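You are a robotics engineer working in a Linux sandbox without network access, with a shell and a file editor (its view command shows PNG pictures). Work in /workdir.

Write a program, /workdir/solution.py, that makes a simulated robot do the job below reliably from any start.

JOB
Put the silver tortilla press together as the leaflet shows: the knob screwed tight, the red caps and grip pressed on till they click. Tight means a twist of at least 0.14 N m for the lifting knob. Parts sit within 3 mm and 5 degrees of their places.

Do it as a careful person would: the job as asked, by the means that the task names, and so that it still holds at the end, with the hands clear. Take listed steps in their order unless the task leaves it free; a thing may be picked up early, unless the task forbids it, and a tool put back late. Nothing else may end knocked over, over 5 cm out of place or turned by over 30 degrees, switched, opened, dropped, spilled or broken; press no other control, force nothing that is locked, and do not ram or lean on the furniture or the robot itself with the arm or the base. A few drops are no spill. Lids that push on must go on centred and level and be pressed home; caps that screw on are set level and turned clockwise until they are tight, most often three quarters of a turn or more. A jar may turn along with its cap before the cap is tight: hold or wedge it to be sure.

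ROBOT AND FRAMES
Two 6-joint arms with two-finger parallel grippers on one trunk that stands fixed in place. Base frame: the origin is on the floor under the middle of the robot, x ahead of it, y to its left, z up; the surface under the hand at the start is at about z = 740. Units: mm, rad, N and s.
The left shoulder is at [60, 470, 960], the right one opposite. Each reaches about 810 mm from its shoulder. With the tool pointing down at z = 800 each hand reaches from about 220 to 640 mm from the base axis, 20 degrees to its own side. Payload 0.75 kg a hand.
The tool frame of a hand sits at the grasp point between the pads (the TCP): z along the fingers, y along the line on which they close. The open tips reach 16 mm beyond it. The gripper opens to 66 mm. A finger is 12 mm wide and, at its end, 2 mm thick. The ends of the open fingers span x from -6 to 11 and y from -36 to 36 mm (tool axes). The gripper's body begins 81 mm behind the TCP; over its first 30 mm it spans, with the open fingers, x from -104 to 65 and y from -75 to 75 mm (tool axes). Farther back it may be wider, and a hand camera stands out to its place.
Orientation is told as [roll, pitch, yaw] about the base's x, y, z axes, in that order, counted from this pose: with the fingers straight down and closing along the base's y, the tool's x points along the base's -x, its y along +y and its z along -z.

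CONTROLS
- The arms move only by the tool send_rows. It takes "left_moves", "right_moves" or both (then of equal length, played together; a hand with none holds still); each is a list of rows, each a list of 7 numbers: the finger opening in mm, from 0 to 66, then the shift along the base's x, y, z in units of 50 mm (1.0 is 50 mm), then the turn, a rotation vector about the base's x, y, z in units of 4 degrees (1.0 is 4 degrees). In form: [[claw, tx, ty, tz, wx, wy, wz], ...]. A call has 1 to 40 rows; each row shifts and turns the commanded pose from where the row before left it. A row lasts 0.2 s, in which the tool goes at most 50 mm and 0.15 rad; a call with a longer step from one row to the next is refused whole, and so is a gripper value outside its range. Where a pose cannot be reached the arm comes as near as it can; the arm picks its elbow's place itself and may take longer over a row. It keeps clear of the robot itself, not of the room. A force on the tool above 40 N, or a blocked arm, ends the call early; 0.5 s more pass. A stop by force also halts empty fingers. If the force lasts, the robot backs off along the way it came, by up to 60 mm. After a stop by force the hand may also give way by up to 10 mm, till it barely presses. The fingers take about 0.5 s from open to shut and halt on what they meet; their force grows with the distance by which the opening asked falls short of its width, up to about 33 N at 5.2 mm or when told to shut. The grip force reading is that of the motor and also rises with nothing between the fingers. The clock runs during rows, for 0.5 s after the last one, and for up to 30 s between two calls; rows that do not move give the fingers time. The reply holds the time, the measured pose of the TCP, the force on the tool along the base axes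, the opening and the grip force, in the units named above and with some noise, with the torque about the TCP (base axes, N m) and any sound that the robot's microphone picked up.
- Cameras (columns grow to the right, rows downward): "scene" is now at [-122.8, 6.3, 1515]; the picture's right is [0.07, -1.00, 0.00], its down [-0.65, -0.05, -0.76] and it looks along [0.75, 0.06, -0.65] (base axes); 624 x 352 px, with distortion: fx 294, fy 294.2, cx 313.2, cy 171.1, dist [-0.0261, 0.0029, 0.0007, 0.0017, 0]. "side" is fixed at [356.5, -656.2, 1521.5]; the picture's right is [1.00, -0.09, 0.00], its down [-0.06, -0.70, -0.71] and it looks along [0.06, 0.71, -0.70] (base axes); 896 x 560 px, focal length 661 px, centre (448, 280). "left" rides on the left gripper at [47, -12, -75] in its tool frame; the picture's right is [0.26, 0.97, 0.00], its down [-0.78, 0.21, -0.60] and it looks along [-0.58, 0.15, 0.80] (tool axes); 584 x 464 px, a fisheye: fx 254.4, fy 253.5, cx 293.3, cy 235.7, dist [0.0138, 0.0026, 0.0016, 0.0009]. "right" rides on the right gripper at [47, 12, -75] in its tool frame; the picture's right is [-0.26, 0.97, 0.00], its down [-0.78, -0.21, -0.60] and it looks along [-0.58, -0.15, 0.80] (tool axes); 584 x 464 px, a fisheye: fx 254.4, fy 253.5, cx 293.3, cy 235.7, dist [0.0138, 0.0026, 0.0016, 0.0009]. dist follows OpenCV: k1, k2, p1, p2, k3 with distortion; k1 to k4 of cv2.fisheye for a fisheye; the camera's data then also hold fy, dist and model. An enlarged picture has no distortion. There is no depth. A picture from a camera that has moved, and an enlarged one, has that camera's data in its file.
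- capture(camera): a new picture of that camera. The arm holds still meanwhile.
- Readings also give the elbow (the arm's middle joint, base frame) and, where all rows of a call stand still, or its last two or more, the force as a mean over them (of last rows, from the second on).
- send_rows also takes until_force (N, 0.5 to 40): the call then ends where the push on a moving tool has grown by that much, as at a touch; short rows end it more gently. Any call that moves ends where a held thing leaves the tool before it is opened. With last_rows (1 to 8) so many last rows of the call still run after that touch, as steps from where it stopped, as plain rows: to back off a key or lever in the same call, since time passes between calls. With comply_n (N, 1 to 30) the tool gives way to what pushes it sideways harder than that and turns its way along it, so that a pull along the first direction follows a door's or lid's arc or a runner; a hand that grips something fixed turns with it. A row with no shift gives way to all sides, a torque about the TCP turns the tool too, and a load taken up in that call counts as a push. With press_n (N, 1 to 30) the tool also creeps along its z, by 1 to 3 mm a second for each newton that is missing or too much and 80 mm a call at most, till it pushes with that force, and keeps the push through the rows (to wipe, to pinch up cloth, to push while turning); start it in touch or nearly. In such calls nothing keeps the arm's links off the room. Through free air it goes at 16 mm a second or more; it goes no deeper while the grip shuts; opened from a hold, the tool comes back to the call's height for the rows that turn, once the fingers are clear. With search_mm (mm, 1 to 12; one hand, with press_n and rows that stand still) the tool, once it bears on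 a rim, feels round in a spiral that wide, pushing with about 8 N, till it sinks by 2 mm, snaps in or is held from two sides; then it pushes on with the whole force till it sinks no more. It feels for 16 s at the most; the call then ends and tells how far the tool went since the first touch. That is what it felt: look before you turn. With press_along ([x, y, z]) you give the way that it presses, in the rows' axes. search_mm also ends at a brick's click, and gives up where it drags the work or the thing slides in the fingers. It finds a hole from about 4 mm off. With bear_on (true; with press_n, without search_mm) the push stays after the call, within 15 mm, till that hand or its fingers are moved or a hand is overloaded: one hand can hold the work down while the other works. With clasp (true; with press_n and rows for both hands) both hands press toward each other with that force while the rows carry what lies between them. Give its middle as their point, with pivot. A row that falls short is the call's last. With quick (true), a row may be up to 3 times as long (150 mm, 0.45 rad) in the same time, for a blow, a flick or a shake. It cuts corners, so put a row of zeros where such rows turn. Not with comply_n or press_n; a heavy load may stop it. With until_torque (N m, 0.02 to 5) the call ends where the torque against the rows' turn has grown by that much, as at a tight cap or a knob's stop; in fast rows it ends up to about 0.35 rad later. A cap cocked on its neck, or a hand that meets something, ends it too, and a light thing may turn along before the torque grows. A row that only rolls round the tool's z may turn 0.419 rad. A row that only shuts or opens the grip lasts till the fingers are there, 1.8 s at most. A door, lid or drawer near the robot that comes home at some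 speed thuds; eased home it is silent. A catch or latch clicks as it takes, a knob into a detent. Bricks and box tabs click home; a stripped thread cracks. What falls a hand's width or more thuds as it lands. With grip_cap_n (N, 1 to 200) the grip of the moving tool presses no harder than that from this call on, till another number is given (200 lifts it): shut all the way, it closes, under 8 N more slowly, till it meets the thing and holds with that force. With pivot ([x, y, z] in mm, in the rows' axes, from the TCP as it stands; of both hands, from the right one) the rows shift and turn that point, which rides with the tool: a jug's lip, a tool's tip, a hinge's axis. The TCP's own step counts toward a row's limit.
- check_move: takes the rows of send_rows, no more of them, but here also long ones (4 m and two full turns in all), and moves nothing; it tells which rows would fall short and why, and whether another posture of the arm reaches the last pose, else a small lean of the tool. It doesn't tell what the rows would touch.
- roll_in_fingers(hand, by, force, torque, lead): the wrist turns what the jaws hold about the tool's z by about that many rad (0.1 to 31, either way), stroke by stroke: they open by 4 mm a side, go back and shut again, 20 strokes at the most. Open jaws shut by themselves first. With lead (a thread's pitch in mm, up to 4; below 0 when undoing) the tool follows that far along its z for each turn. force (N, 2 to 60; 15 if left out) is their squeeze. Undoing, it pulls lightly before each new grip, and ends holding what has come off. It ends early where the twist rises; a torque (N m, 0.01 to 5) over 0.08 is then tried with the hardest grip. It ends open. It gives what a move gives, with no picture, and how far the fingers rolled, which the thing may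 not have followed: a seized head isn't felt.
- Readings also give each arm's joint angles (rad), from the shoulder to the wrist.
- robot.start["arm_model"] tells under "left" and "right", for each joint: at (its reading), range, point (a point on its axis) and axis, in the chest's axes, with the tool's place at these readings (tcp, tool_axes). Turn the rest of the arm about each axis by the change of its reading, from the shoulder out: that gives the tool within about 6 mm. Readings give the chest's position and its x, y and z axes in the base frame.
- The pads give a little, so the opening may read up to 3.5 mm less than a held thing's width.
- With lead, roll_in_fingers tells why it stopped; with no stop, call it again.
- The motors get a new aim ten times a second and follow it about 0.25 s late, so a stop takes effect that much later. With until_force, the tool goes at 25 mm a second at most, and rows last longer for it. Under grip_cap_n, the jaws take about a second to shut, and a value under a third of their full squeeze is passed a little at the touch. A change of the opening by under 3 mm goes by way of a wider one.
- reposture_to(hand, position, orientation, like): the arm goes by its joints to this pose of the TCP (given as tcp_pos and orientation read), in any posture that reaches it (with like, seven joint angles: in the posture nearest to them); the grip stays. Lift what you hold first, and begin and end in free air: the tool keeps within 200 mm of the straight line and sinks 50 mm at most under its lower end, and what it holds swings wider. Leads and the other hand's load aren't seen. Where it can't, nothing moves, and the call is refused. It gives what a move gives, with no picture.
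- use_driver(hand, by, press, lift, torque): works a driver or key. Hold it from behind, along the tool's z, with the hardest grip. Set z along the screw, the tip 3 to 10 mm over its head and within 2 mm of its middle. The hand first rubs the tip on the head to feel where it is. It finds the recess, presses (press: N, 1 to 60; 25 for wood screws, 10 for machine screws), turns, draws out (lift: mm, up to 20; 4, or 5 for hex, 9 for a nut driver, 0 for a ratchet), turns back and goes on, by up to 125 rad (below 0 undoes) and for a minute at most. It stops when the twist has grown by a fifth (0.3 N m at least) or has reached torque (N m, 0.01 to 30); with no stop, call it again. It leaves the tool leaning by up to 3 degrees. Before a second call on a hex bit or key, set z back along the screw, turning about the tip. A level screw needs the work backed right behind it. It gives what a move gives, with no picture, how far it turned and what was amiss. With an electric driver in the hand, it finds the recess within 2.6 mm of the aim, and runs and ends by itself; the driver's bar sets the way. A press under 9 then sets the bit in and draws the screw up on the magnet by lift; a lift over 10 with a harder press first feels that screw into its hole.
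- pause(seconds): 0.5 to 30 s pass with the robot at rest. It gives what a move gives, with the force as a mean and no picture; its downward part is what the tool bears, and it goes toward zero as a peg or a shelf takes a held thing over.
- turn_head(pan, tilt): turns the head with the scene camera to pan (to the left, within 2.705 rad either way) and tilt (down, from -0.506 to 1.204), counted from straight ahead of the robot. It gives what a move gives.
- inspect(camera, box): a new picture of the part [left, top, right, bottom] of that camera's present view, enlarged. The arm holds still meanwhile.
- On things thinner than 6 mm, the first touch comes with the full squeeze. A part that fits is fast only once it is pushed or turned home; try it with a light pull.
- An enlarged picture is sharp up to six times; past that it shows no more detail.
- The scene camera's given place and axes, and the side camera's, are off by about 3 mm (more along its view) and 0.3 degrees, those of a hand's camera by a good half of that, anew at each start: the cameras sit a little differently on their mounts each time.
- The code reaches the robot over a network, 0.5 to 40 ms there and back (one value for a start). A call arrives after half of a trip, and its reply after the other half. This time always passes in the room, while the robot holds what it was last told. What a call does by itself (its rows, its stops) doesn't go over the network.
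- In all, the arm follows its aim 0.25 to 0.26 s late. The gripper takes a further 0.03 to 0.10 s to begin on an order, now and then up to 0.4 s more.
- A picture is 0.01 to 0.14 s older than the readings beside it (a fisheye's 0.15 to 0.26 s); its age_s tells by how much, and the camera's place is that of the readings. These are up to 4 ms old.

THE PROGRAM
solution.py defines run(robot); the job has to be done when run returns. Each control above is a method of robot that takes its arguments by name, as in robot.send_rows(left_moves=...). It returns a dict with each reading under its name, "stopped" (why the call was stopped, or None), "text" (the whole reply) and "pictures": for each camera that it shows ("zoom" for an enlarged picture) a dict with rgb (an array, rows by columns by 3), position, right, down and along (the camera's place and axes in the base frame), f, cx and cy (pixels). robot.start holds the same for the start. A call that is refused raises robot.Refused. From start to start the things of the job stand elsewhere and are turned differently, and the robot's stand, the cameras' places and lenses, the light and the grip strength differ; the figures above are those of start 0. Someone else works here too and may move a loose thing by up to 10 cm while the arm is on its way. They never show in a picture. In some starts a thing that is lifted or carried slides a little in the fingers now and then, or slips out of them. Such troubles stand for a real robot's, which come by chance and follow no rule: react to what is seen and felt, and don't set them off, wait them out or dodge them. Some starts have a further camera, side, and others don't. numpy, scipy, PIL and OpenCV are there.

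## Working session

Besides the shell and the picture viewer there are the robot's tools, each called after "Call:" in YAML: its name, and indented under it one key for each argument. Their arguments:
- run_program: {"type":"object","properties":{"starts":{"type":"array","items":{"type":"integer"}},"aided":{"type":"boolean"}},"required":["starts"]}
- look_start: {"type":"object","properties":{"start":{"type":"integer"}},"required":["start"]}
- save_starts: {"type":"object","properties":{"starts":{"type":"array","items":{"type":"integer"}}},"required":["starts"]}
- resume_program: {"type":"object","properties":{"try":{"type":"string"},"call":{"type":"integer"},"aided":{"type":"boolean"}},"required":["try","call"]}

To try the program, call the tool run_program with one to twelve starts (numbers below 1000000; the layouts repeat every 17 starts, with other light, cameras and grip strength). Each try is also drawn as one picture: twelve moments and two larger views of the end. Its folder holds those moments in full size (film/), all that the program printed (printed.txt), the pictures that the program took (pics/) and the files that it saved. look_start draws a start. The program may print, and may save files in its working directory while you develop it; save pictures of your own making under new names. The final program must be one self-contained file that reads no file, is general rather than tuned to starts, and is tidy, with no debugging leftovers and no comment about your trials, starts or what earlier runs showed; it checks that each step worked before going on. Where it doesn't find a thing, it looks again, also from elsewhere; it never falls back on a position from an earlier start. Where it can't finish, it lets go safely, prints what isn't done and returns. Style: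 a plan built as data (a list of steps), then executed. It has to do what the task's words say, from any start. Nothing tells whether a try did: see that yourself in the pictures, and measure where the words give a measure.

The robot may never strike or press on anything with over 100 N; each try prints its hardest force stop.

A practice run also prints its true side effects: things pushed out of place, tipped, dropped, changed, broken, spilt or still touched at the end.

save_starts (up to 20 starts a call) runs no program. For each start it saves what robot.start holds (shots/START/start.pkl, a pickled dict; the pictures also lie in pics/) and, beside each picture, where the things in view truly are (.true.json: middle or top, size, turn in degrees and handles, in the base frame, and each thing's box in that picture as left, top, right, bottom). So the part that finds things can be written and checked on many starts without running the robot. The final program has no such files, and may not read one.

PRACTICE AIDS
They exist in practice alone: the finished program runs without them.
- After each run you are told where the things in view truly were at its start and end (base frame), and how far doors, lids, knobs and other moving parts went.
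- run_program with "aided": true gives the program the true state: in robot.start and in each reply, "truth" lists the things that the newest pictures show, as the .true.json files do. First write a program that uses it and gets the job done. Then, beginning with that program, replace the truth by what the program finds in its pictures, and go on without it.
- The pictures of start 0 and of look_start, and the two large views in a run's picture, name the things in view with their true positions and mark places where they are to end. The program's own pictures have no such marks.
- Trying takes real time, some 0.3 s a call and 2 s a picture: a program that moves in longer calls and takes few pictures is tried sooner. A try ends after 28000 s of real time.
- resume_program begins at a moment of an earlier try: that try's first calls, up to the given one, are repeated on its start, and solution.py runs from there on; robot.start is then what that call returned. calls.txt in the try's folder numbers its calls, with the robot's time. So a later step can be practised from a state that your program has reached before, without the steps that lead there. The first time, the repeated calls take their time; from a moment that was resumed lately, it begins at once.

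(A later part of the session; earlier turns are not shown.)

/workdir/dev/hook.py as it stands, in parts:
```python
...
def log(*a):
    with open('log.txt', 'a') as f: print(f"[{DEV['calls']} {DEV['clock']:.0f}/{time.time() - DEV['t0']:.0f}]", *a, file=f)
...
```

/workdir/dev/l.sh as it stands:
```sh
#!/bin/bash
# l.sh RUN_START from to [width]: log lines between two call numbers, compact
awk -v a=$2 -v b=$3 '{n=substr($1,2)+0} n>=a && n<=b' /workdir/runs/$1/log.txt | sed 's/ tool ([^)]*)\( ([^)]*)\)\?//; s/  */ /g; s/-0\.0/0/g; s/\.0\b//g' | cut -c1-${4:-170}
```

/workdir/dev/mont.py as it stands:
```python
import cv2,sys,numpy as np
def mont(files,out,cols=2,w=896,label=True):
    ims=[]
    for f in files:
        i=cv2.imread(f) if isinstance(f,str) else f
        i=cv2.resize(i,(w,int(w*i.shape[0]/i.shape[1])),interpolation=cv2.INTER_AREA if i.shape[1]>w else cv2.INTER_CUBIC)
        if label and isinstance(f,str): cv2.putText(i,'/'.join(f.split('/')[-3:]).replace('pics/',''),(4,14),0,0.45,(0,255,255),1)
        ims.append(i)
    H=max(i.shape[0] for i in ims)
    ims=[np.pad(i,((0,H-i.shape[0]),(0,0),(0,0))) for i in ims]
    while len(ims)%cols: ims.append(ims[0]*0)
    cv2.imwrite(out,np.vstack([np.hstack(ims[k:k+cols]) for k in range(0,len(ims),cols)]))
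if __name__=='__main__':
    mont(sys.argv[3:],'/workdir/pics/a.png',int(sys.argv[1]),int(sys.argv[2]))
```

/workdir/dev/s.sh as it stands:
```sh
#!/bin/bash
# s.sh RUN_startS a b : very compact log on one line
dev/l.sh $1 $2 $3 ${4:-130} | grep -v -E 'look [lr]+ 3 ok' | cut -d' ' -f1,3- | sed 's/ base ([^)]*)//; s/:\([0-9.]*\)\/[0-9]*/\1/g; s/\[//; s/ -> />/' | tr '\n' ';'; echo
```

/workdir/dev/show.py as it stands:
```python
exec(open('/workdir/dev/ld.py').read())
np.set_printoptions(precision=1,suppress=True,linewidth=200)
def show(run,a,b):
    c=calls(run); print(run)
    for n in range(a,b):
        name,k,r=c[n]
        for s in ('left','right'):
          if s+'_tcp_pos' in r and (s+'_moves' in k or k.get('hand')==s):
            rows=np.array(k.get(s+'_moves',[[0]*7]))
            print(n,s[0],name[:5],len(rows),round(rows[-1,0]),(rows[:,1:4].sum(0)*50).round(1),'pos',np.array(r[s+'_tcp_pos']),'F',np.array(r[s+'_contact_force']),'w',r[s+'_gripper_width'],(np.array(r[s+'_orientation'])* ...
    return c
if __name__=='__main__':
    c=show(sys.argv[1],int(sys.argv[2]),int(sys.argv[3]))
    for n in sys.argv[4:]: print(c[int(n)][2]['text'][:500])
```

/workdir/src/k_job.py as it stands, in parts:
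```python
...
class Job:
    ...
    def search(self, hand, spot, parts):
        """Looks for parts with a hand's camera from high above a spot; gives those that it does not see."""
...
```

View /workdir/pics/a.png

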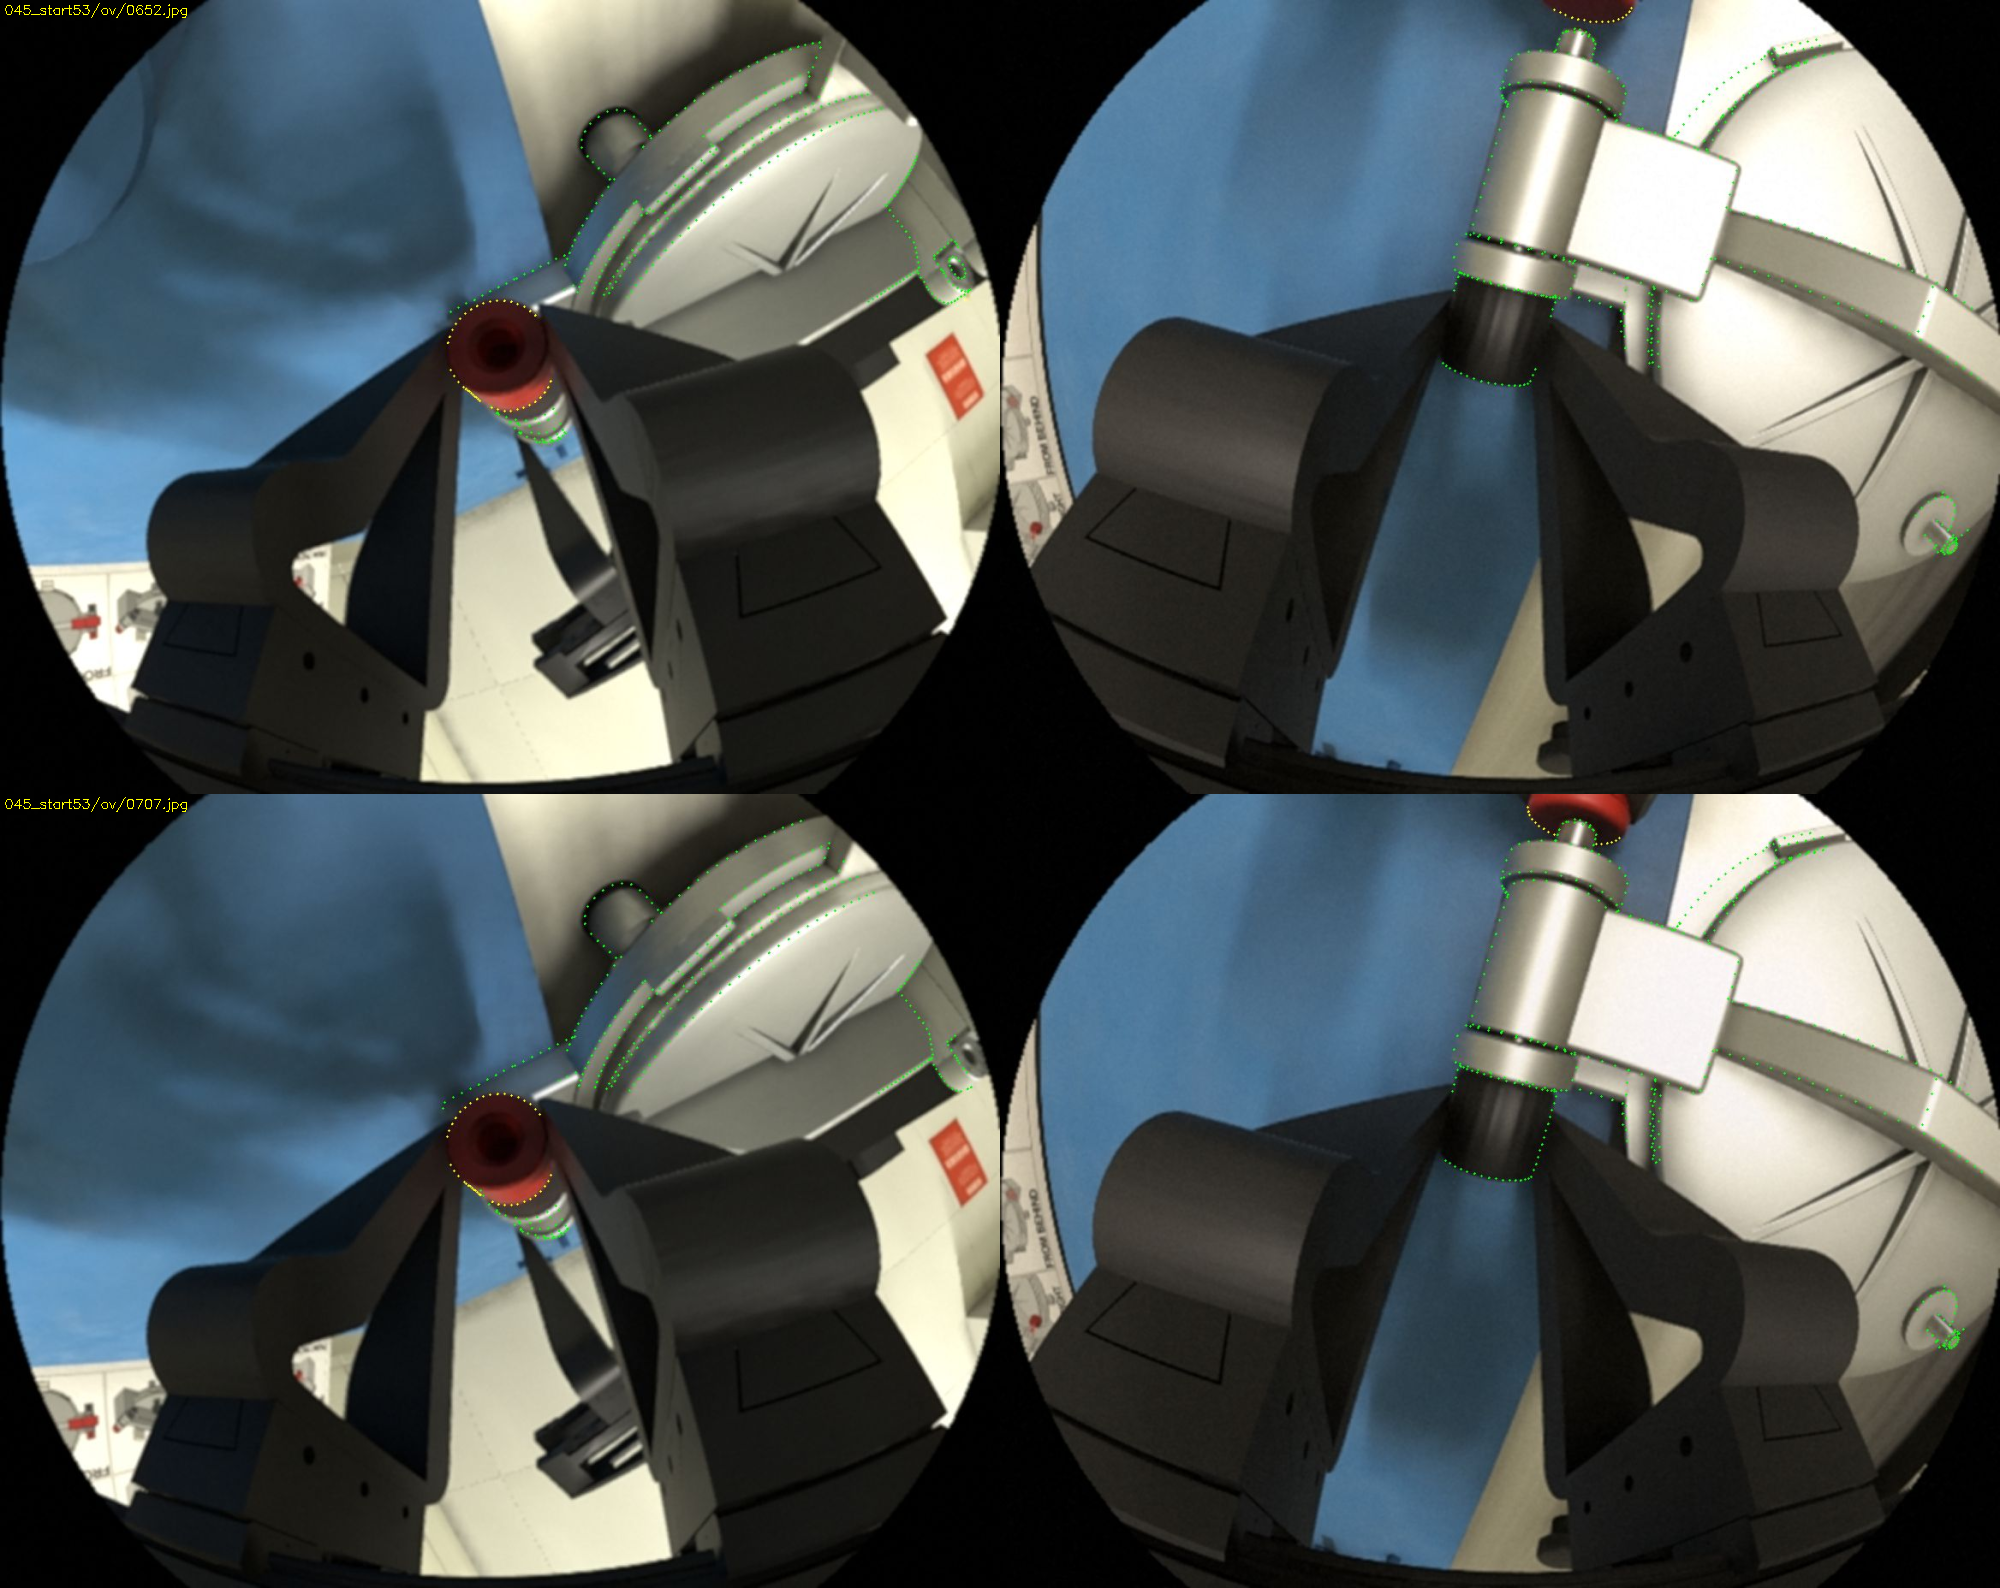

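```bash
cd /workdir && dev/s.sh 045_start53 934 1170 | cut -c1-3500; echo; dev/s.sh 045_start61 860 1030 150| cut -c1-4500; cat /tmp/t6a.txt
```

```text
934 error (-1.3 -2.6 11.8) mid (-1.1 -2.7 11.8);934 TROUBLE the cap does not slide home @ press_on insert;939 put (365,-240,751 y180 t90);950 look r 32 ok cap0.90 (1.3 3.3 4.8) ;960 survey base(329,-41,740 y-92 t1) lever(504,523,768 y179 t1) pin(283,192,743 y56 t83) grip(623,286,763 y-124 t89) k;960 take right cap (366,-238,750 y177 t90) s-48 c3;964 look r 32 ok cap0.89 (3.8 -1.3 5.1) ;973 pinched w20.5 off (1.4 -0.6 -0.8 0.1 0.4 -0.1);977 take left pin (438,-72,784 y88 t92) s75 c0.4;981 look l 32 ok base0.43 upper0.68 lower0.71 pin0.71 (-1.5 3 -2.2) ;986 pinched w20.5 off (0 0.2 -0.1 0.3 0 0);989 look rl 32 ok base0.54 upper0.62 lower0.65 pin0.39 cap0.77 (1.7 -0.2 -1.5) (-1.5 -1 3.2) sli;989 error (-2.9 -2.6 31) mid (-2.8 -2.9 31);994 steer (0 0 17.5)>(1 0.1 17);997 error (2 0.9 18.1) mid (1.8 1 18.1);1001 steer (0 0 14.5)>(0.3 0 14);1002 push (-0.2 0 5)>(0.6 0.3 6.2);1003 push (-0.4 -0.2 1)>(0.2 0.3 2);1006 error (0 -0.4 2.1) mid (0 -0.3 2.1);1007 squeeze 3>(0.2 0.2 0.8) False;1008 squeeze 6>(0.2 -1 -0.1) False;1009 squeeze 9>(0.2 -1.2 -0.1) False;1010 squeeze 12>(0.6 -0.8 0.2) False;1011 squeeze 3>(0.8 -1.1 0.9) False;1012 squeeze 1>(0.9 -1.2 1) False;1014 TROUBLE the right fingers shut to 0 mm, not 22 @ press_on click pinch;1030 survey base(328,-41,740 y-92 t1) lever(504,523,768 y179 t1) pin(283,192,743 y56 t83) grip(623,286,762 y-124 t88) ;1030 take right cap (437,-70,784 y-92 t89) s-40 c2.4;1034 look r 32 ok base0.60 upper0.54 lower0.17 pin0.00 cap0.83 (20.1 2.3 10.9) ;1041 pinched w19.5 off (0.7 0.3 0.3 0 0.1 -0.2);1041 take left pin (433,-85,764 y86 t91) s75 c0.4;1045 look l 32 ok base0.51 upper0.76 lower0.68 pin0.70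 (-8.6 -5.3 -21.2) ;1052 pinched w20.5 off (1 -0.5 -0.4 0.4 0.2 0.2);1055 look rl 32 ok base0.41 upper0.63 lower0.62 pin0.35 cap0.61 (-0.6 0 0.1) (-0.5 -1 2.5) slip(;1055 error (-21.1 2 5) mid (-21.1 2.1 5);1056 squeeze 3>(-21.1 2.7 3.8) False;1057 squeeze 6>(-20.3 4.3 1.3) False;1058 squeeze 9>(-20.2 4.8 1) False;1059 squeeze 12>(-20.4 5.9 0) False;1060 squeeze 3>(-20.5 5.8 -0.1) False;1061 squeeze 1>(-20.5 5.8 0) False;1066 squeeze 3>(-19.2 5.9 -1.6) False;1067 squeeze 6>(-19.5 6.5 -1.5) False;1068 squeeze 9>(-19.4 6.5 -1.6) False;1069 squeeze 12>(-19.3 6.6 -1.7) False;1070 squeeze 15>(-19.2 6.5 -1.8) False;1071 squeeze 18>(-19 6.3 -2) False;1072 squeeze 3>(-19.2 6.1 -1.7) False;1073 squeeze 1>(-19.2 6.1 -1.6) False;1078 squeeze 3>(-19 8.8 -4.2) False;1079 squeeze 6>(-18 9.5 -5.4) False;1080 squeeze 9>(-17.9 9.4 -5.6) False;1081 squeeze 12>(-17.7 9.5 -5.7) False;1082 squeeze 15>(-17.6 9.5 -5.9) False;1083 squeeze 18>(-17.4 9.2 -6) False;1084 squeeze 21>(-17.2 9.2 -6.1) False;1085 squeeze 24>(-17.1 9.1 -6.1) False;1086 squeeze 3>(-17.3 8.9 -5.8) False;1087 squeeze 1>(-16.8 9 -5.9) False;1092 squeeze 3>(-16.8 9.4 -5.7) False;1093 squeeze 6>(-16.5 9.1 -6.1) False;1094 squeeze 9>(-16.4 9 -6.2) False;1095 squeeze 12>(-16.4 8.8 -6.4) False;1096 squeeze 15>(-16.5 8.9 -6.4) False;1097 squeeze 18>(-16.5 8.9 -6.5) False;1098 squeeze 21>(-16.5 8.8 -6.7) False;1099 squeeze 24>(-16.4 8.8 -6.7) False;1100 squeeze 27>(-16.4 8.8 -6.7) False;1101 squeeze 30>(-15.9 7.8 -6.7) False;1102 squeeze 3>(-16.3 7.4 -6) False;1103 squeeze 1>(-16.2 7.4 -5.9) False;1110 error (-21.7 7.8 2.4) mid (-22.1 8 2.4);1111 squeeze 1>(-21.6 7.6 3.1) False;1120 look rl 15 ok base0.50 upper0.68 lower0.73 pin0.56 cap0.03 (2.5 -0.4 -2) ;1120 left; misfits upper(0.8 0.3) lower(0.4 0.2) pin(0.7 1.1) cap(0.7 0);1127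 look lr 32 FAIL base0.52 upper0.64 lower0.61 

862 error (-1.1 -0.1 -0.3) mid (-0.8 0.1 -0.3);868 look lr 15 ok base0.68 upper0.69 lower0.75 lever0.67 pin0.75 pin0.00 knob0.56 cap0.64 (-0.1 -0.2 -;868 left; misfits upper(0.1 0.4) lower(0.7 0.4) lever(0.6 0.4) pin(0.5 0.4) pin(0.6 0) knob(0.6 0.2) cap(0.4 0);868 STEP 10 press a cap on the lever pin;869 take right cap (357,-235,750 y89 t89) s75 c0.6;873 look r 32 FAIL cap0.01 (0 0 0) ;873 TROUBLE the cap is not where it should be @ press_on bring fetch hop pick take approach look;879 survey base(347,-23,747 y-90 t7) grip(378,374,740 y10 t1) cap(357,-235,750 y89 t89) drift (2.2 -1.9 0);879 take right cap (357,-235,750 y89 t89) s75 c0.6;882 look r 32 FAIL cap0.01 (0 0 0) ;882 TROUBLE the cap is not where it should be @ press_on bring fetch hop pick take approach look;894 survey base(347,-23,747 y-90 t7) grip(378,374,740 y13 t1) cap(357,-235,750 y89 t89) drift (2.2 -1.9 0);894 take right cap (357,-235,750 y89 t89) s75 c0.6;898 look r 32 FAIL cap0.01 (0 0 0) ;898 TROUBLE the cap is not where it should be @ press_on bring fetch hop pick take approach look;945 survey base(347,-23,747 y-90 t7) grip(378,374,740 y15 t1) cap(334,-221,740 y0 t0) drift (2.2 -1.9 0);945 take right cap (334,-221,740 y0 t0) s-20 c0.5;949 look r 32 ok cap0.57 (-5.5 -7.1 1.1) ;957 pinched w17.3 off (0.5 -0.4 0.1 0 0.3 -0.2);960 look r 15 FAIL cap0.47 (0 0 0) slip(-3.4 -0.2 -2.1 0 -5 0);961 take left pin (229,-59,812 y90 t90) s-75 c0.3;965 look l 32 ok base0.64 upper0.61 lower0.53 lever0.78 pin0.73 pin0.82 knob0.72 cap0.00 (-1.9 -3.6 2.4) ;972 pinched w20.8 off (-0.1 -1.3 -0.2 0.4 -0.2 0.6);975 look rl 32 FAIL base0.69 upper0.63 lower0.52 lever0.52 pin0.68 pin0.79 knob0.63 cap0.36 cap0.00 (;975 TROUBLE the cap is not where it should be @ press_on bring come_in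 call_other look look;979 put (287,-211,740 y90 t0);983 look r 15 FAIL cap0.50 (0 0 0) slip(-3.2 -0.5 -2.1 -0.1 -5.7 0.1);990 look r 32 ok cap0.55 (-1.3 -1.2 2.4) ;996 survey base(348,-23,747 y-90 t7) grip(379,374,740 y17 t1) cap(288,-211,740 y90 t0) drift (2.8 -2 0);996 take right cap (288,-211,740 y90 t0) s-20 c0.6;1000 look r 32 ok cap0.53 (-2 -0.6 1.2) ;1006 pinched w17.6 off (0.8 -1 -0.4 -0.1 0 0.1);1009 look r 15 FAIL cap0.47 (0 0 0) slip(-0.5 -0.4 0.3 0 -3.5 0);1010 take left pin (229,-60,812 y90 t92) s-75 c0.3;1014 look l 32 ok base0.65 upper0.61 lower0.51 lever0.76 pin0.75 pin0.82 knob0.67 cap0.00 (-1 -3 0.6) ;1019 pinched w20.5 off (0 -0.8 0.7 -0.2 0 0);1022 look rl 32 FAIL base0.67 upper0.65 lower0.54 lever0.67 pin0.64 pin0.77 knob0.66 cap0.33 cap0.00 ;1022 TROUBLE the cap is not where it should be @ press_on bring come_in call_other look look;
```

```bash
cd /workdir && python dev/mont.py 1 1600 runs/045_start53/ov/1006.jpg runs/045_start61/ov/0975.jpg; python dev/show.py 045_start53 1001 1016
```

```text
045_start53
1001 r send_ 2 0 [ 5.6 -0.4  4.1] pos [436.3 -97.9 791. ] F [-1.7 -0.7  0.8] w 20.5 [ 17. -37.  76.] 
1002 r send_ 4 0 [-1.6 10.4 -1.6] pos [436.3 -90.  791.4] F [-4.3 -3.8  2.2] w 20.5 [ 17. -36.  77.] 
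1003 r send_ 3 0 [0.4 4.4 0. ] pos [436.4 -85.8 791. ] F [-5.  -3.3  1.8] w 20.5 [ 17. -36.  76.] 
1007 l send_ 3 0 [-2.7 -5.2  3.3] pos [435.4   7.3 792.7] F [-3.6  8.1  0.1] w 20.5 [-14.  18.  85.] 
1007 r send_ 3 0 [-1.7  4.3  2.2] pos [436.2 -84.2 791.1] F [-3.6 -6.   1.6] w 20.5 [ 17. -36.  76.] 
1008 l send_ 3 0 [-2.8 -5.2  3.3] pos [435.7   7.8 793. ] F [-3.2 13.2  0.3] w 20.5 [-14.  18.  86.] 
1008 r send_ 3 0 [-1.7  4.3  2.5] pos [437.4 -83.4 791.1] F [ 1.5 -7.7  2.3] w 20.5 [ 16. -37.  77.] 
1009 l send_ 3 0 [-2.8 -5.1  3.3] pos [435.8   7.7 793.1] F [-3.9 13.9  1.4] w 20.5 [-14.  18.  86.] 
1009 r send_ 3 0 [-1.7  4.3  2.5] pos [437.5 -83.4 791.1] F [ -5.7 -14.2   1.8] w 20.5 [ 16. -36.  76.] 
1010 l send_ 3 0 [-2.9 -5.1  3.3] pos [435.9   7.3 793.2] F [-4.6 20.5  1.2] w 20.5 [-14.  17.  85.] 
1010 r send_ 3 0 [-1.8  4.3  2.6] pos [437.2 -83.6 791.5] F [ -6.9 -19.3   1.8] w 20.5 [ 17. -36.  76.] 
1011 l send_ 3 0 [10.7 12.5  1.5] pos [436.    7.2 793.2] F [ 0.5  3.5 -1.9] w 20.5 [-14.  17.  85.] 
1011 r send_ 3 0 [  7.7 -12.4   2.6] pos [437.4 -84.3 791.7] F [-1.4 -4.3 -0.9] w 20.5 [ 17. -36.  76.] 
1012 l send_ 3 0 [ 1.9  3.4 -2.1] pos [435.9   7.2 793.2] F [-3.1  4.2 -0.6] w 20.5 [-14.  17.  85.] 
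1012 r send_ 3 0 [ 1.2 -2.9 -1.6] pos [437.5 -84.4 791.8] F [ 0.1 -2.4 -1.1] w 20.5 [ 17. -36.  76.] 
1013 r send_ 1 28 [0. 0. 0.] pos [437.5 -84.3 791.9] F [ 0.   0.7 -0.9] w 27.6 [ 17. -36.  76.] 
1014 r send_ 1 0 [0. 0. 0.] pos [437.4 -84.3 792. ] F [ 0.2  0.4 -1.6] w 0.0 [ 17. -36.  76.] 
1015 l send_ 2 0 [ 0.7  1.5 -1.1] pos [435.7   7.1 793.9] F [-3.9  3.7 -1.9] w 20.5 [-14.  17.  85.] 
```

View /workdir/pics/a.png

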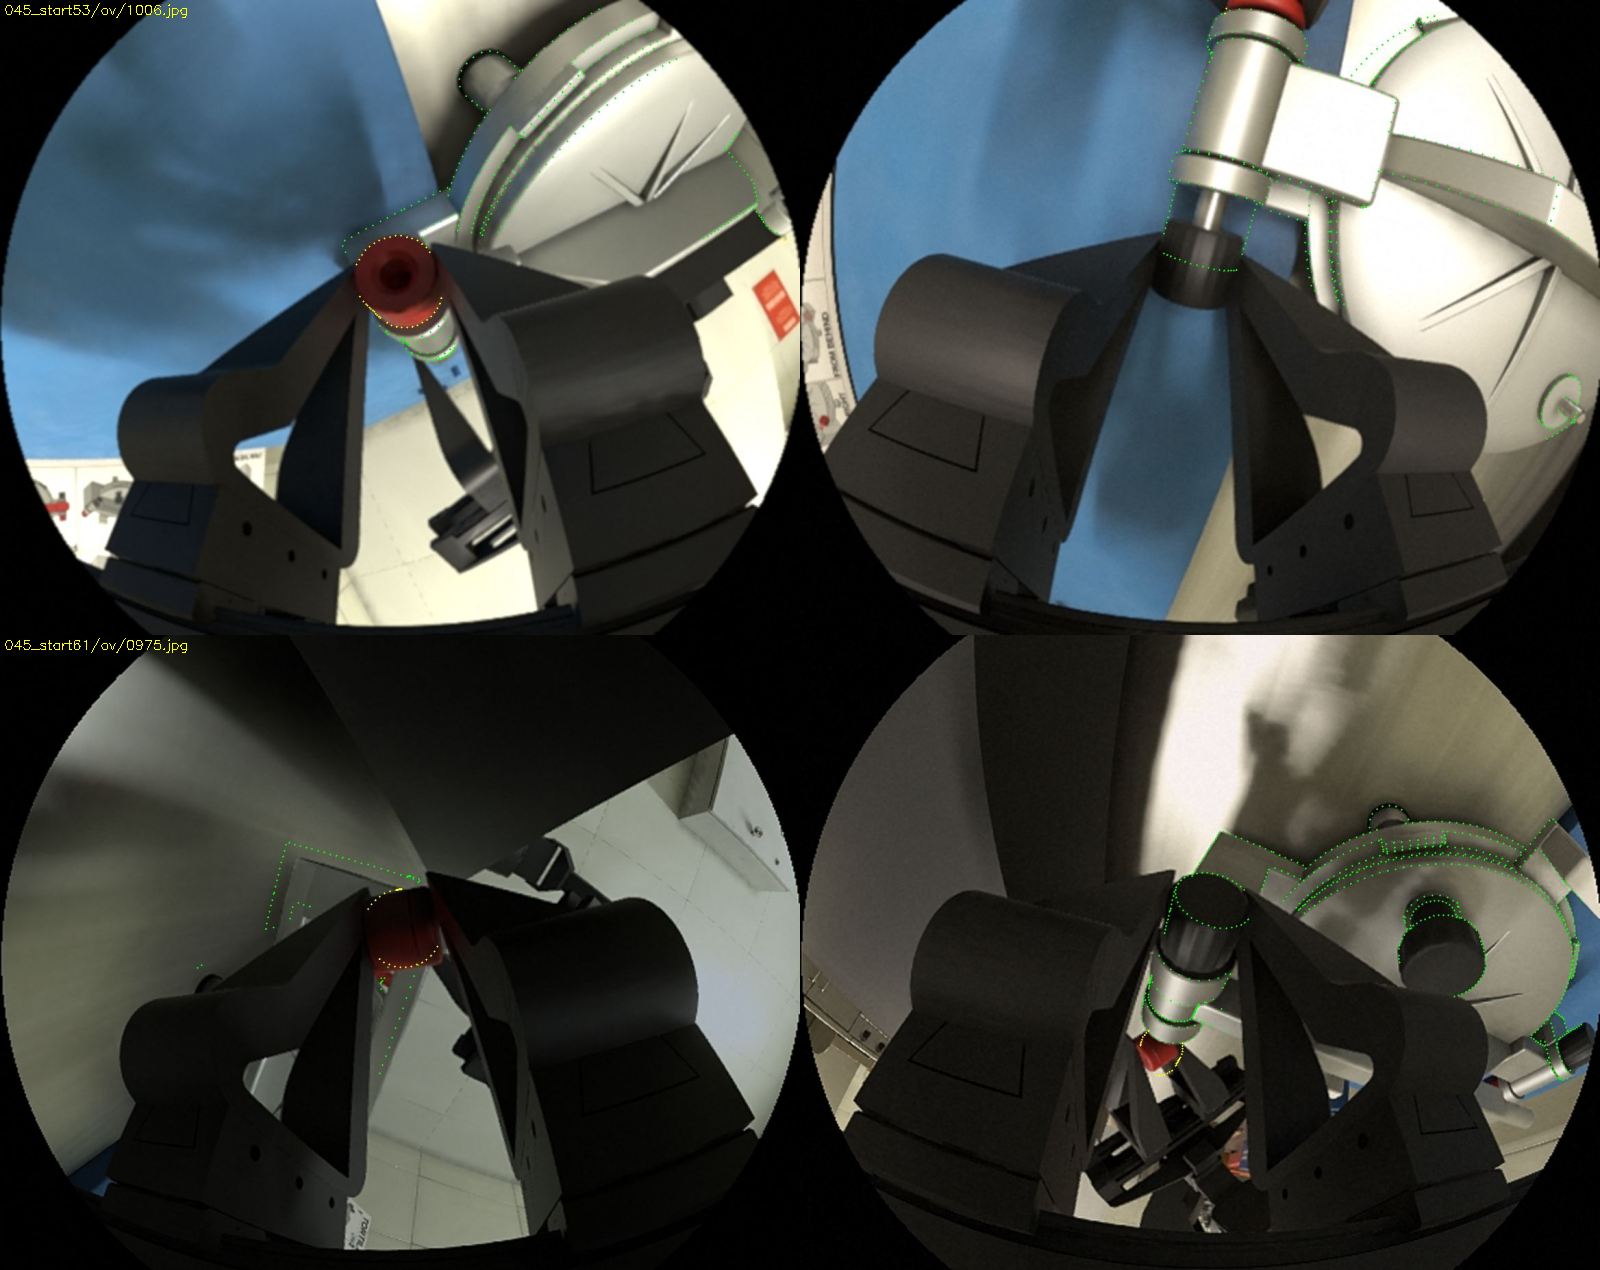

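```bash
cd /workdir && python dev/mont.py 3 660 runs/045_start61/ov/0873.jpg runs/045_start61/ov/0949.jpg $(ls runs/045_start61/pics/*zoom.png | awk -F/ '{n=$NF+0} n>=875 && n<=960' | head -4); python - <<'EOF'
import re,glob,collections
W=collections.defaultdict(list)
for f in glob.glob('/workdir/runs/04[345]_*/log.txt'):
    name=None
    for l in open(f):
        m=re.search(r' take \w+ (\w+).* s(-?\d+)',l)
        if m: name=m.group(1)
        m=re.search(r'pinched w([\d.]+)',l)
        if m: W[name].append(float(m.group(1)))
import numpy as np
for k,v in W.items(): print(k,len(v),np.round(np.sort(v)[:8],1),np.round(np.percentile(v,[10,50,90]),1),np.round(np.sort(v)[-5:],1))
EOF
cat /tmp/t6a.txt
```

```text
cap 120 [17.2 17.3 17.6 19.2 19.3 19.4 19.4 19.5] [19.7 20.7 21.1] [21.2 21.2 21.3 21.3 24. ]
upper 92 [11.5 11.5 11.5 11.5 11.5 11.5 11.5 11.5] [11.6 11.8 11.9] [15.  15.4 15.8 31.9 32. ]
pin 176 [20.2 20.2 20.2 20.2 20.3 20.3 20.3 20.3] [20.4 20.6 20.8] [20.9 20.9 20.9 21.  21.1]
base 52 [47.6 47.7 47.7 47.7 47.7 47.7 47.8 47.8] [47.7 47.9 48.1] [48.1 48.1 48.1 48.1 48.2]
lower 34 [11.2 11.2 11.2 11.2 11.2 11.2 11.2 11.2] [11.2 11.3 11.5] [11.5 11.5 11.6 11.6 11.6]
knob 57 [27.8 27.9 27.9 28.  28.  28.  28.  28.1] [28.  28.2 28.3] [28.4 28.4 28.4 28.4 28.6]
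lever 46 [13.2 13.2 13.2 13.2 13.2 13.2 13.2 13.2] [13.2 13.2 13.4] [13.4 13.4 13.5 13.5 13.6]
grip 42 [22.2 22.7 22.8 22.8 22.9 22.9 22.9 22.9] [22.9 23.1 23.5] [23.5 23.6 23.6 23.7 23.8]
4 ba 67 e11 | up 73 e10 | lo 84 e11 | le 78/63 e9 | pi 90/92 e12 | pi 90/31 e11 | gr 92 e10 | kn 68 e10 | ca 82 e11 | ca 88 e11
```

View /workdir/pics/a.png

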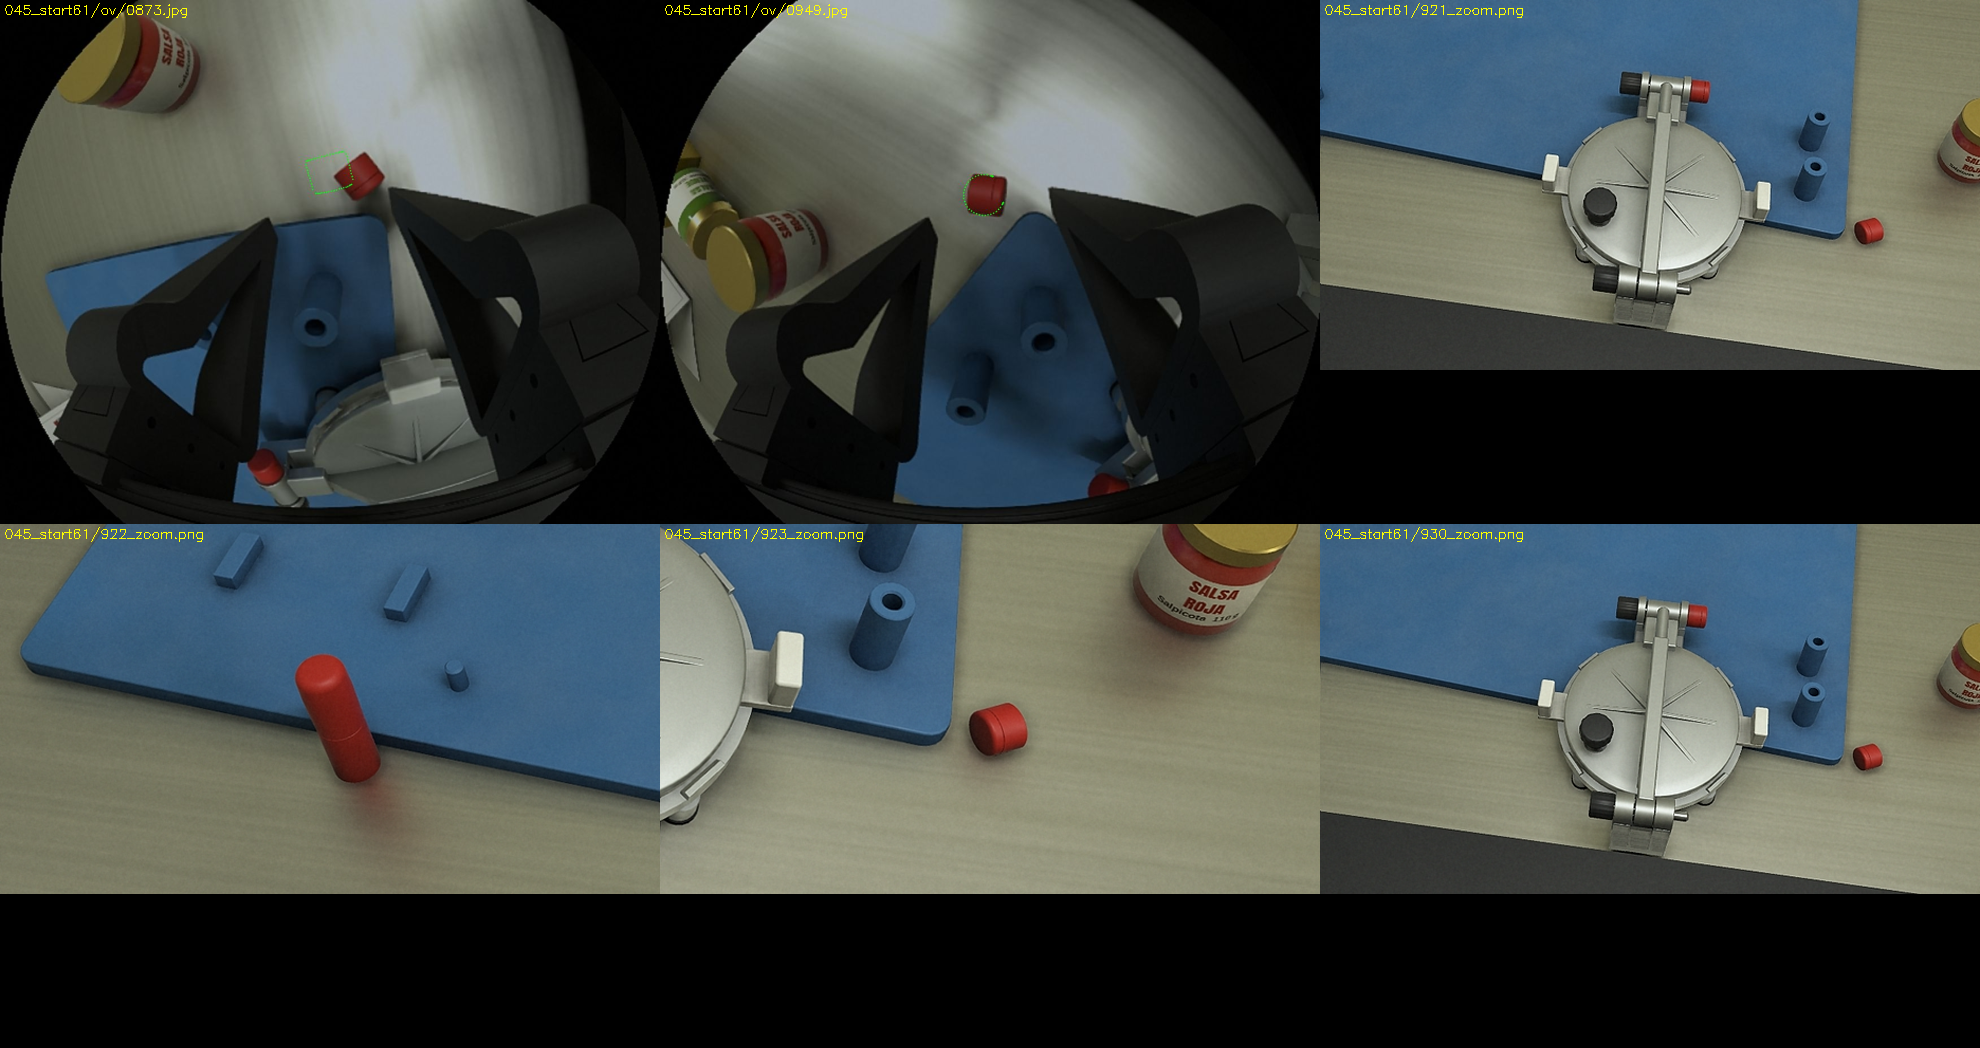

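```bash
cd /workdir && grep -E '  ! ' runs/045_start61/log.txt | cut -c1-150; dev/s.sh 045_start61 59 215 110 | cut -c1-3000; echo; dev/s.sh 045_start57 124 180 110 | cut -c1-1500
```

```text
[449 639/1507]   ! send_rows stopped: stopped in row 1 (left hand): the force on the tool passed its limit at 40 N (the readings are from after the st
[540 760/1751]   ! send_rows stopped: None heard: snap 
[666 990/2075]   ! send_rows stopped: stopped in row 11 (right hand): the torque grew by the amount asked; the commanded pose is now the measured one 
59 survey base(569,157,752 y-90 t1) upper(627,-134,752 y2 t0) lower(639,491,752 y83 t0) lever(498,52;59 take left knob (475,23,752 y3 t0) s20 c0.3;63 look l 32 ok knob0.75 (-1.3 2.9 3.9) ;73 pinched w28.2 off (0.8 0.1 0.3 0.5 0.4 -0.5);76 put (356,158,740 y75 t0);86 look l 32 ok knob0.80 (1.2 -0.3 3.6) ;87 take right cap (367,-88,740 y0 t0) s48 c1;91 look r 32 ok cap0.88 (4.7 -4.3 0.9) ;95 look r 3 FAIL cap0.00 (0 0 0) ;95 look r 15 FAIL cap0.00 (0 0 0) ;95 look r 32 FAIL cap0.00 (0 0 0) ;95 TROUBLE the cap is not where it should be @ bring_near park hop pick take approach look;137 survey base(576,160,753 y-90 t1) upper(632,-134,753 y1 t1) lower(644,493,752 y-97 t1) lever(499,;137 take right cap (310,-57,740 y11 t0) s48 c1;141 look r 32 ok cap0.90 (-7.9 -7.2 2.4) ;151 pinched w20.8 off (-0.1 0.7 0.1 -0.3 0 0.1);154 put (356,-232,751 y90 t90);164 look r 32 ok cap0.84 (-2.3 0.2 4.9) ;164 take right upper plate (633,-133,753 y1 t1) s30 c3.8;167 look r 32 ok upper0.73 (3.9 2.7 -4.3) ;173 pinched w15.4 off (-0.2 -0.2 0.2 0.2 0.1 1);173 draw to (456,-63,753 y1 t1);174 drawn (493,-85,769 y-3 t3);179 look r 32 ok upper0.72 (-3.2 4.8 1.8) ;179 take right upper plate (497,-86,752 y-2 t1) s15 c2.2;182 look r 32 ok upper0.71 (-4.9 6 -0.7) ;189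 pinched w11.8 off (-0.1 0.4 0.3 -0.3 0.1 0.2);189 draw to (388,-98,752 y-2 t1);190 drawn (396,-83,771 y1 t5);194 put (289,-320,740 y30 t0);204 look r 32 ok upper0.59 (-0.6 0.5 2.2) ;204 take right pin (514,-192,752 y-7 t0) s-48 c0.4;207 look r 32 FAIL pin0.02 (0 0 0) ;207 TROUBLE the pin is not where it should be @ bring_near park hop pick take approach look;

124 survey base(453,96,746 y84 t6) upper(568,-155,752 y-91 t0) lower(642,323,752 y-91 t0) lever(509,;124 take right knob (398,-151,740 y-8 t0) s0 c0.4;128 look r 32 ok knob0.73 (-9.2 9.9 -9.8) ;134 pinched w28.3 off (0.6 0.7 1.2 -0.2 -0.2 0);137 put (353,-217,740 y45 t0);147 look r 32 ok knob0.89 (1.7 0.7 4.8) ;147 take right upper plate (568,-149,752 y-91 t0) s30 c1.9;150 look r 32 ok upper0.52 (32.1 -27.7 26.5) ;159 pinched w11.5 off (-0.9 -1.1 -0.4 -0.5 -0.3 -0.1);159 draw to (509,-186,752 y-91 t0);160 drawn (509,-188,753 y-91 t1);165 put (291,-329,740 y180 t0);166 ! send_rows stopped: stopped in row 5 (right hand): the arm was blocked; the commanded pose is n;166 TROUBLE the right hand fell short (stopped in row 5 (right hand): the arm was blocked; the comma;166 put (314,-366,740 y180 t0);178 look r 32 ok upper0.61 (2.5 1 -3.1) ;
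```

```bash
cd /workdir && python dev/mont.py 3 660 runs/045_start61/ov/0182.jpg runs/045_start61/ov/0192.jpg runs/045_start61/ov/0207.jpg runs/045_start57/ov/0150.jpg runs/045_start57/ov/0154.jpg runs/045_start57/ov/0164.jpg; ls runs/045_start61/ov | tr '\n' ' ' | cut -c200-480;  ls runs/045_start57/ov | tr '\n' ' ' | cut -c1-300; python dev/show.py 045_start61 173 200; python dev/show.py 045_start57 159 168; dev/s.sh 045_start61 440 455
```

```text
230.jpg 0238.jpg 0241.jpg 0248.jpg 0253.jpg 0256.jpg 0261.jpg 0265.jpg 0273.jpg 0277.jpg 0282.jpg 0311.jpg 0316.jpg 0344.jpg 0348.jpg 0357.jpg 0362.jpg 0367.jpg 0376.jpg 0382.jpg 0386.jpg 0389.jpg 0394.jpg 0400.jpg 0406.jpg 0417.jpg 0421.jpg 0428.jpg 0434.jpg 0439.jpg 0443.jpg 045
0050.jpg 0054.jpg 0059.jpg 0062.jpg 0128.jpg 0131.jpg 0137.jpg 0140.jpg 0147.jpg 0150.jpg 0154.jpg 0165.jpg 0170.jpg 0178.jpg 0226.jpg 0230.jpg 0236.jpg 0239.jpg 0248.jpg 0253.jpg 0257.jpg 0286.jpg 0291.jpg 0322.jpg 0326.jpg 0331.jpg 0336.jpg 0340.jpg 0345.jpg 0351.jpg 0356.jpg 0359.jpg 0364.jpg 036
045_start61
173 r send_ 1 0 [0. 0. 0.] pos [ 630.8 -198.5  788.3] F [-6.5 -4.1  5.3] w 15.4 [ 15.  32. -84.] 
174 r send_ 16 0 [-177.3   74.9   16.9] pos [ 485.8 -149.7  804.6] F [21.6 -8.2  2.2] w 13.1 [ 19.  31. -84.] 
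175 r send_ 2 0 [ 35.1 -26.6   8.8] pos [ 486.2 -150.9  804.2] F [ 0.4  0.2 -3.7] w 13.1 [ 19.  31. -85.] 
176 r send_ 1 28 [0. 0. 0.] pos [ 492.1 -153.7  807. ] F [ 5.5  0.1 -0.6] w 26.9 [ 20.  31. -85.] 
177 r send_ 3 28 [ -8.5 -28.1  46. ] pos [ 481.5 -176.3  847.8] F [ 4.2  2.6 -2.7] w 28.2 [ 21.  31. -85.] 
180 r send_ 24 34 [ 12.7  87.8 -20.6] pos [495.4 -90.8 839.8] F [-7.8 -6.1  0. ] w 33.9 [ -0. -15.  86.] 
183 r send_ 4 34 [ -3.5  13.  -30.7] pos [490.5 -78.5 808.9] F [-5.5 -4.6  0.6] w 33.9 [  1. -17.  88.] 
186 r send_ 4 34 [  0.9   4.8 -22.1] pos [491.8 -74.4 787. ] F [-6.4 -5.8  0.7] w 33.9 [  1. -17.  87.] 
187 r send_ 2 34 [-0.6  0.4  1. ] pos [492.  -72.  787.5] F [-6.2 -4.4  1.6] w 33.9 [  1. -17.  87.] 
188 r send_ 2 34 [-0.2 -1.7 -0.1] pos [491.1 -73.  787.3] F [-5.8 -4.5 -0.2] w 33.9 [  2. -17.  87.] 
189 r send_ 1 0 [0. 0. 0.] pos [491.6 -73.4 787.2] F [-0.9 -0.2  2.7] w 11.8 [  1. -17.  87.] 
190 r send_ 9 0 [-108.7  -10.6   15.3] pos [390.8 -74.3 805.9] F [17.  21.  -2.8] w 16.6 [ -2. -19.  91.] 
191 r send_ 7 0 [17.7 13.1 87.8] pos [395.  -77.1 857.3] F [  0.2   0.2 -10.9] w 11.8 [ -3. -19.  90.] 
192 r send_ 2 0 [ -6.5   0.1 -30.1] pos [391.6 -74.6 852.6] F [-5.  -5.4 -4.5] w 11.8 [ -3. -19.  90.] 
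195 r send_ 12 0 [-110.7 -240.4  -43.8] pos [ 283.6 -308.5  821.8] F [ 0.7  1.1 -3.7] w 11.8 [ -0.  -2. 119.] 
198 r send_ 5 0 [ -0.7   5.4 -37. ] pos [ 281.6 -307.6  783.4] F [-2.6 -3.8 -4. ] w 11.8 [ -0.  19. 119.] 
199 r send_ 5 0 [ -1.6   1.8 -19. ] pos [ 281.1 -307.1  771. ] F [-8.7 -9.9 22.5] w 11.8 [ -0.  19. 119.] 
045_start57
159 r send_ 1 0 [0. 0. 0.] pos [ 619.4 -117.8  776.7] F [-8.7 -6.   2.5] w 11.5 [  2.  29. 179.] 
160 r send_ 9 0 [-94.6 -44.2  19.6] pos [ 525.1 -169.7  778. ] F [ 7.8  4.9 -5.3] w 11.9 [   1.   29. -179.] 
161 r send_ 6 0 [ 7.9  5.6 73. ] pos [ 526.7 -166.7  832. ] F [  0.2  -0.9 -10.5] w 11.5 [   0.   30. -180.] 
162 r send_ 2 0 [ -5.9  -9.9 -38.1] pos [ 525.9 -169.1  828.4] F [ 1.   1.4 -4.2] w 11.5 [   0.   30. -180.] 
163 r send_ 2 0 [-0.4 -1.4 -4.3] pos [ 525.5 -170.1  823.7] F [-0.1 -0.3 -3. ] w 11.5 [   1.   29. -179.] 
166 r send_ 19 0 [-232.3 -166.5  -18.8] pos [ 517.3 -178.   832. ] F [ 2.1  1.9 -4.2] w 11.5 [   5.   24. -178.] stopped in row 5 (right hand): the arm w
167 r repos 1 0 [0 0 0] pos [ 514.  -180.6  820.9] F [-0.8 -1.5 -4.6] w 11.5 [   6.   23. -177.] 
449 ! send_rows stopped: stopped in row 1 (left hand): the force on the tool passed its limit at 40 N (the readings are;452 pinched w20.5 off (-1.8 -1.1 -0.9 0 -0.4 0.2);[ WARN:0@0.030] global loadsave.cpp:275 findDecoder imread_('runs/045_start61/ov/0192.jpg'): can't open/read file: check file path/integrity
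Traceback (most recent call last):
  File "/workdir/dev/mont.py", line 14, in <module>
    mont(sys.argv[3:],'/workdir/pics/a.png',int(sys.argv[1]),int(sys.argv[2]))
    ~~~~^^^^^^^^^^^^^^^^^^^^^^^^^^^^^^^^^^^^^^^^^^^^^^^^^^^^^^^^^^^^^^^^^^^^^^
  File "/workdir/dev/mont.py", line 6, in mont
    i=cv2.resize(i,(w,int(w*i.shape[0]/i.shape[1])),interpolation=cv2.INTER_AREA if i.shape[1]>w else cv2.INTER_CUBIC)
                            ^^^^^^^
AttributeError: 'NoneType' object has no attribute 'shape'
```

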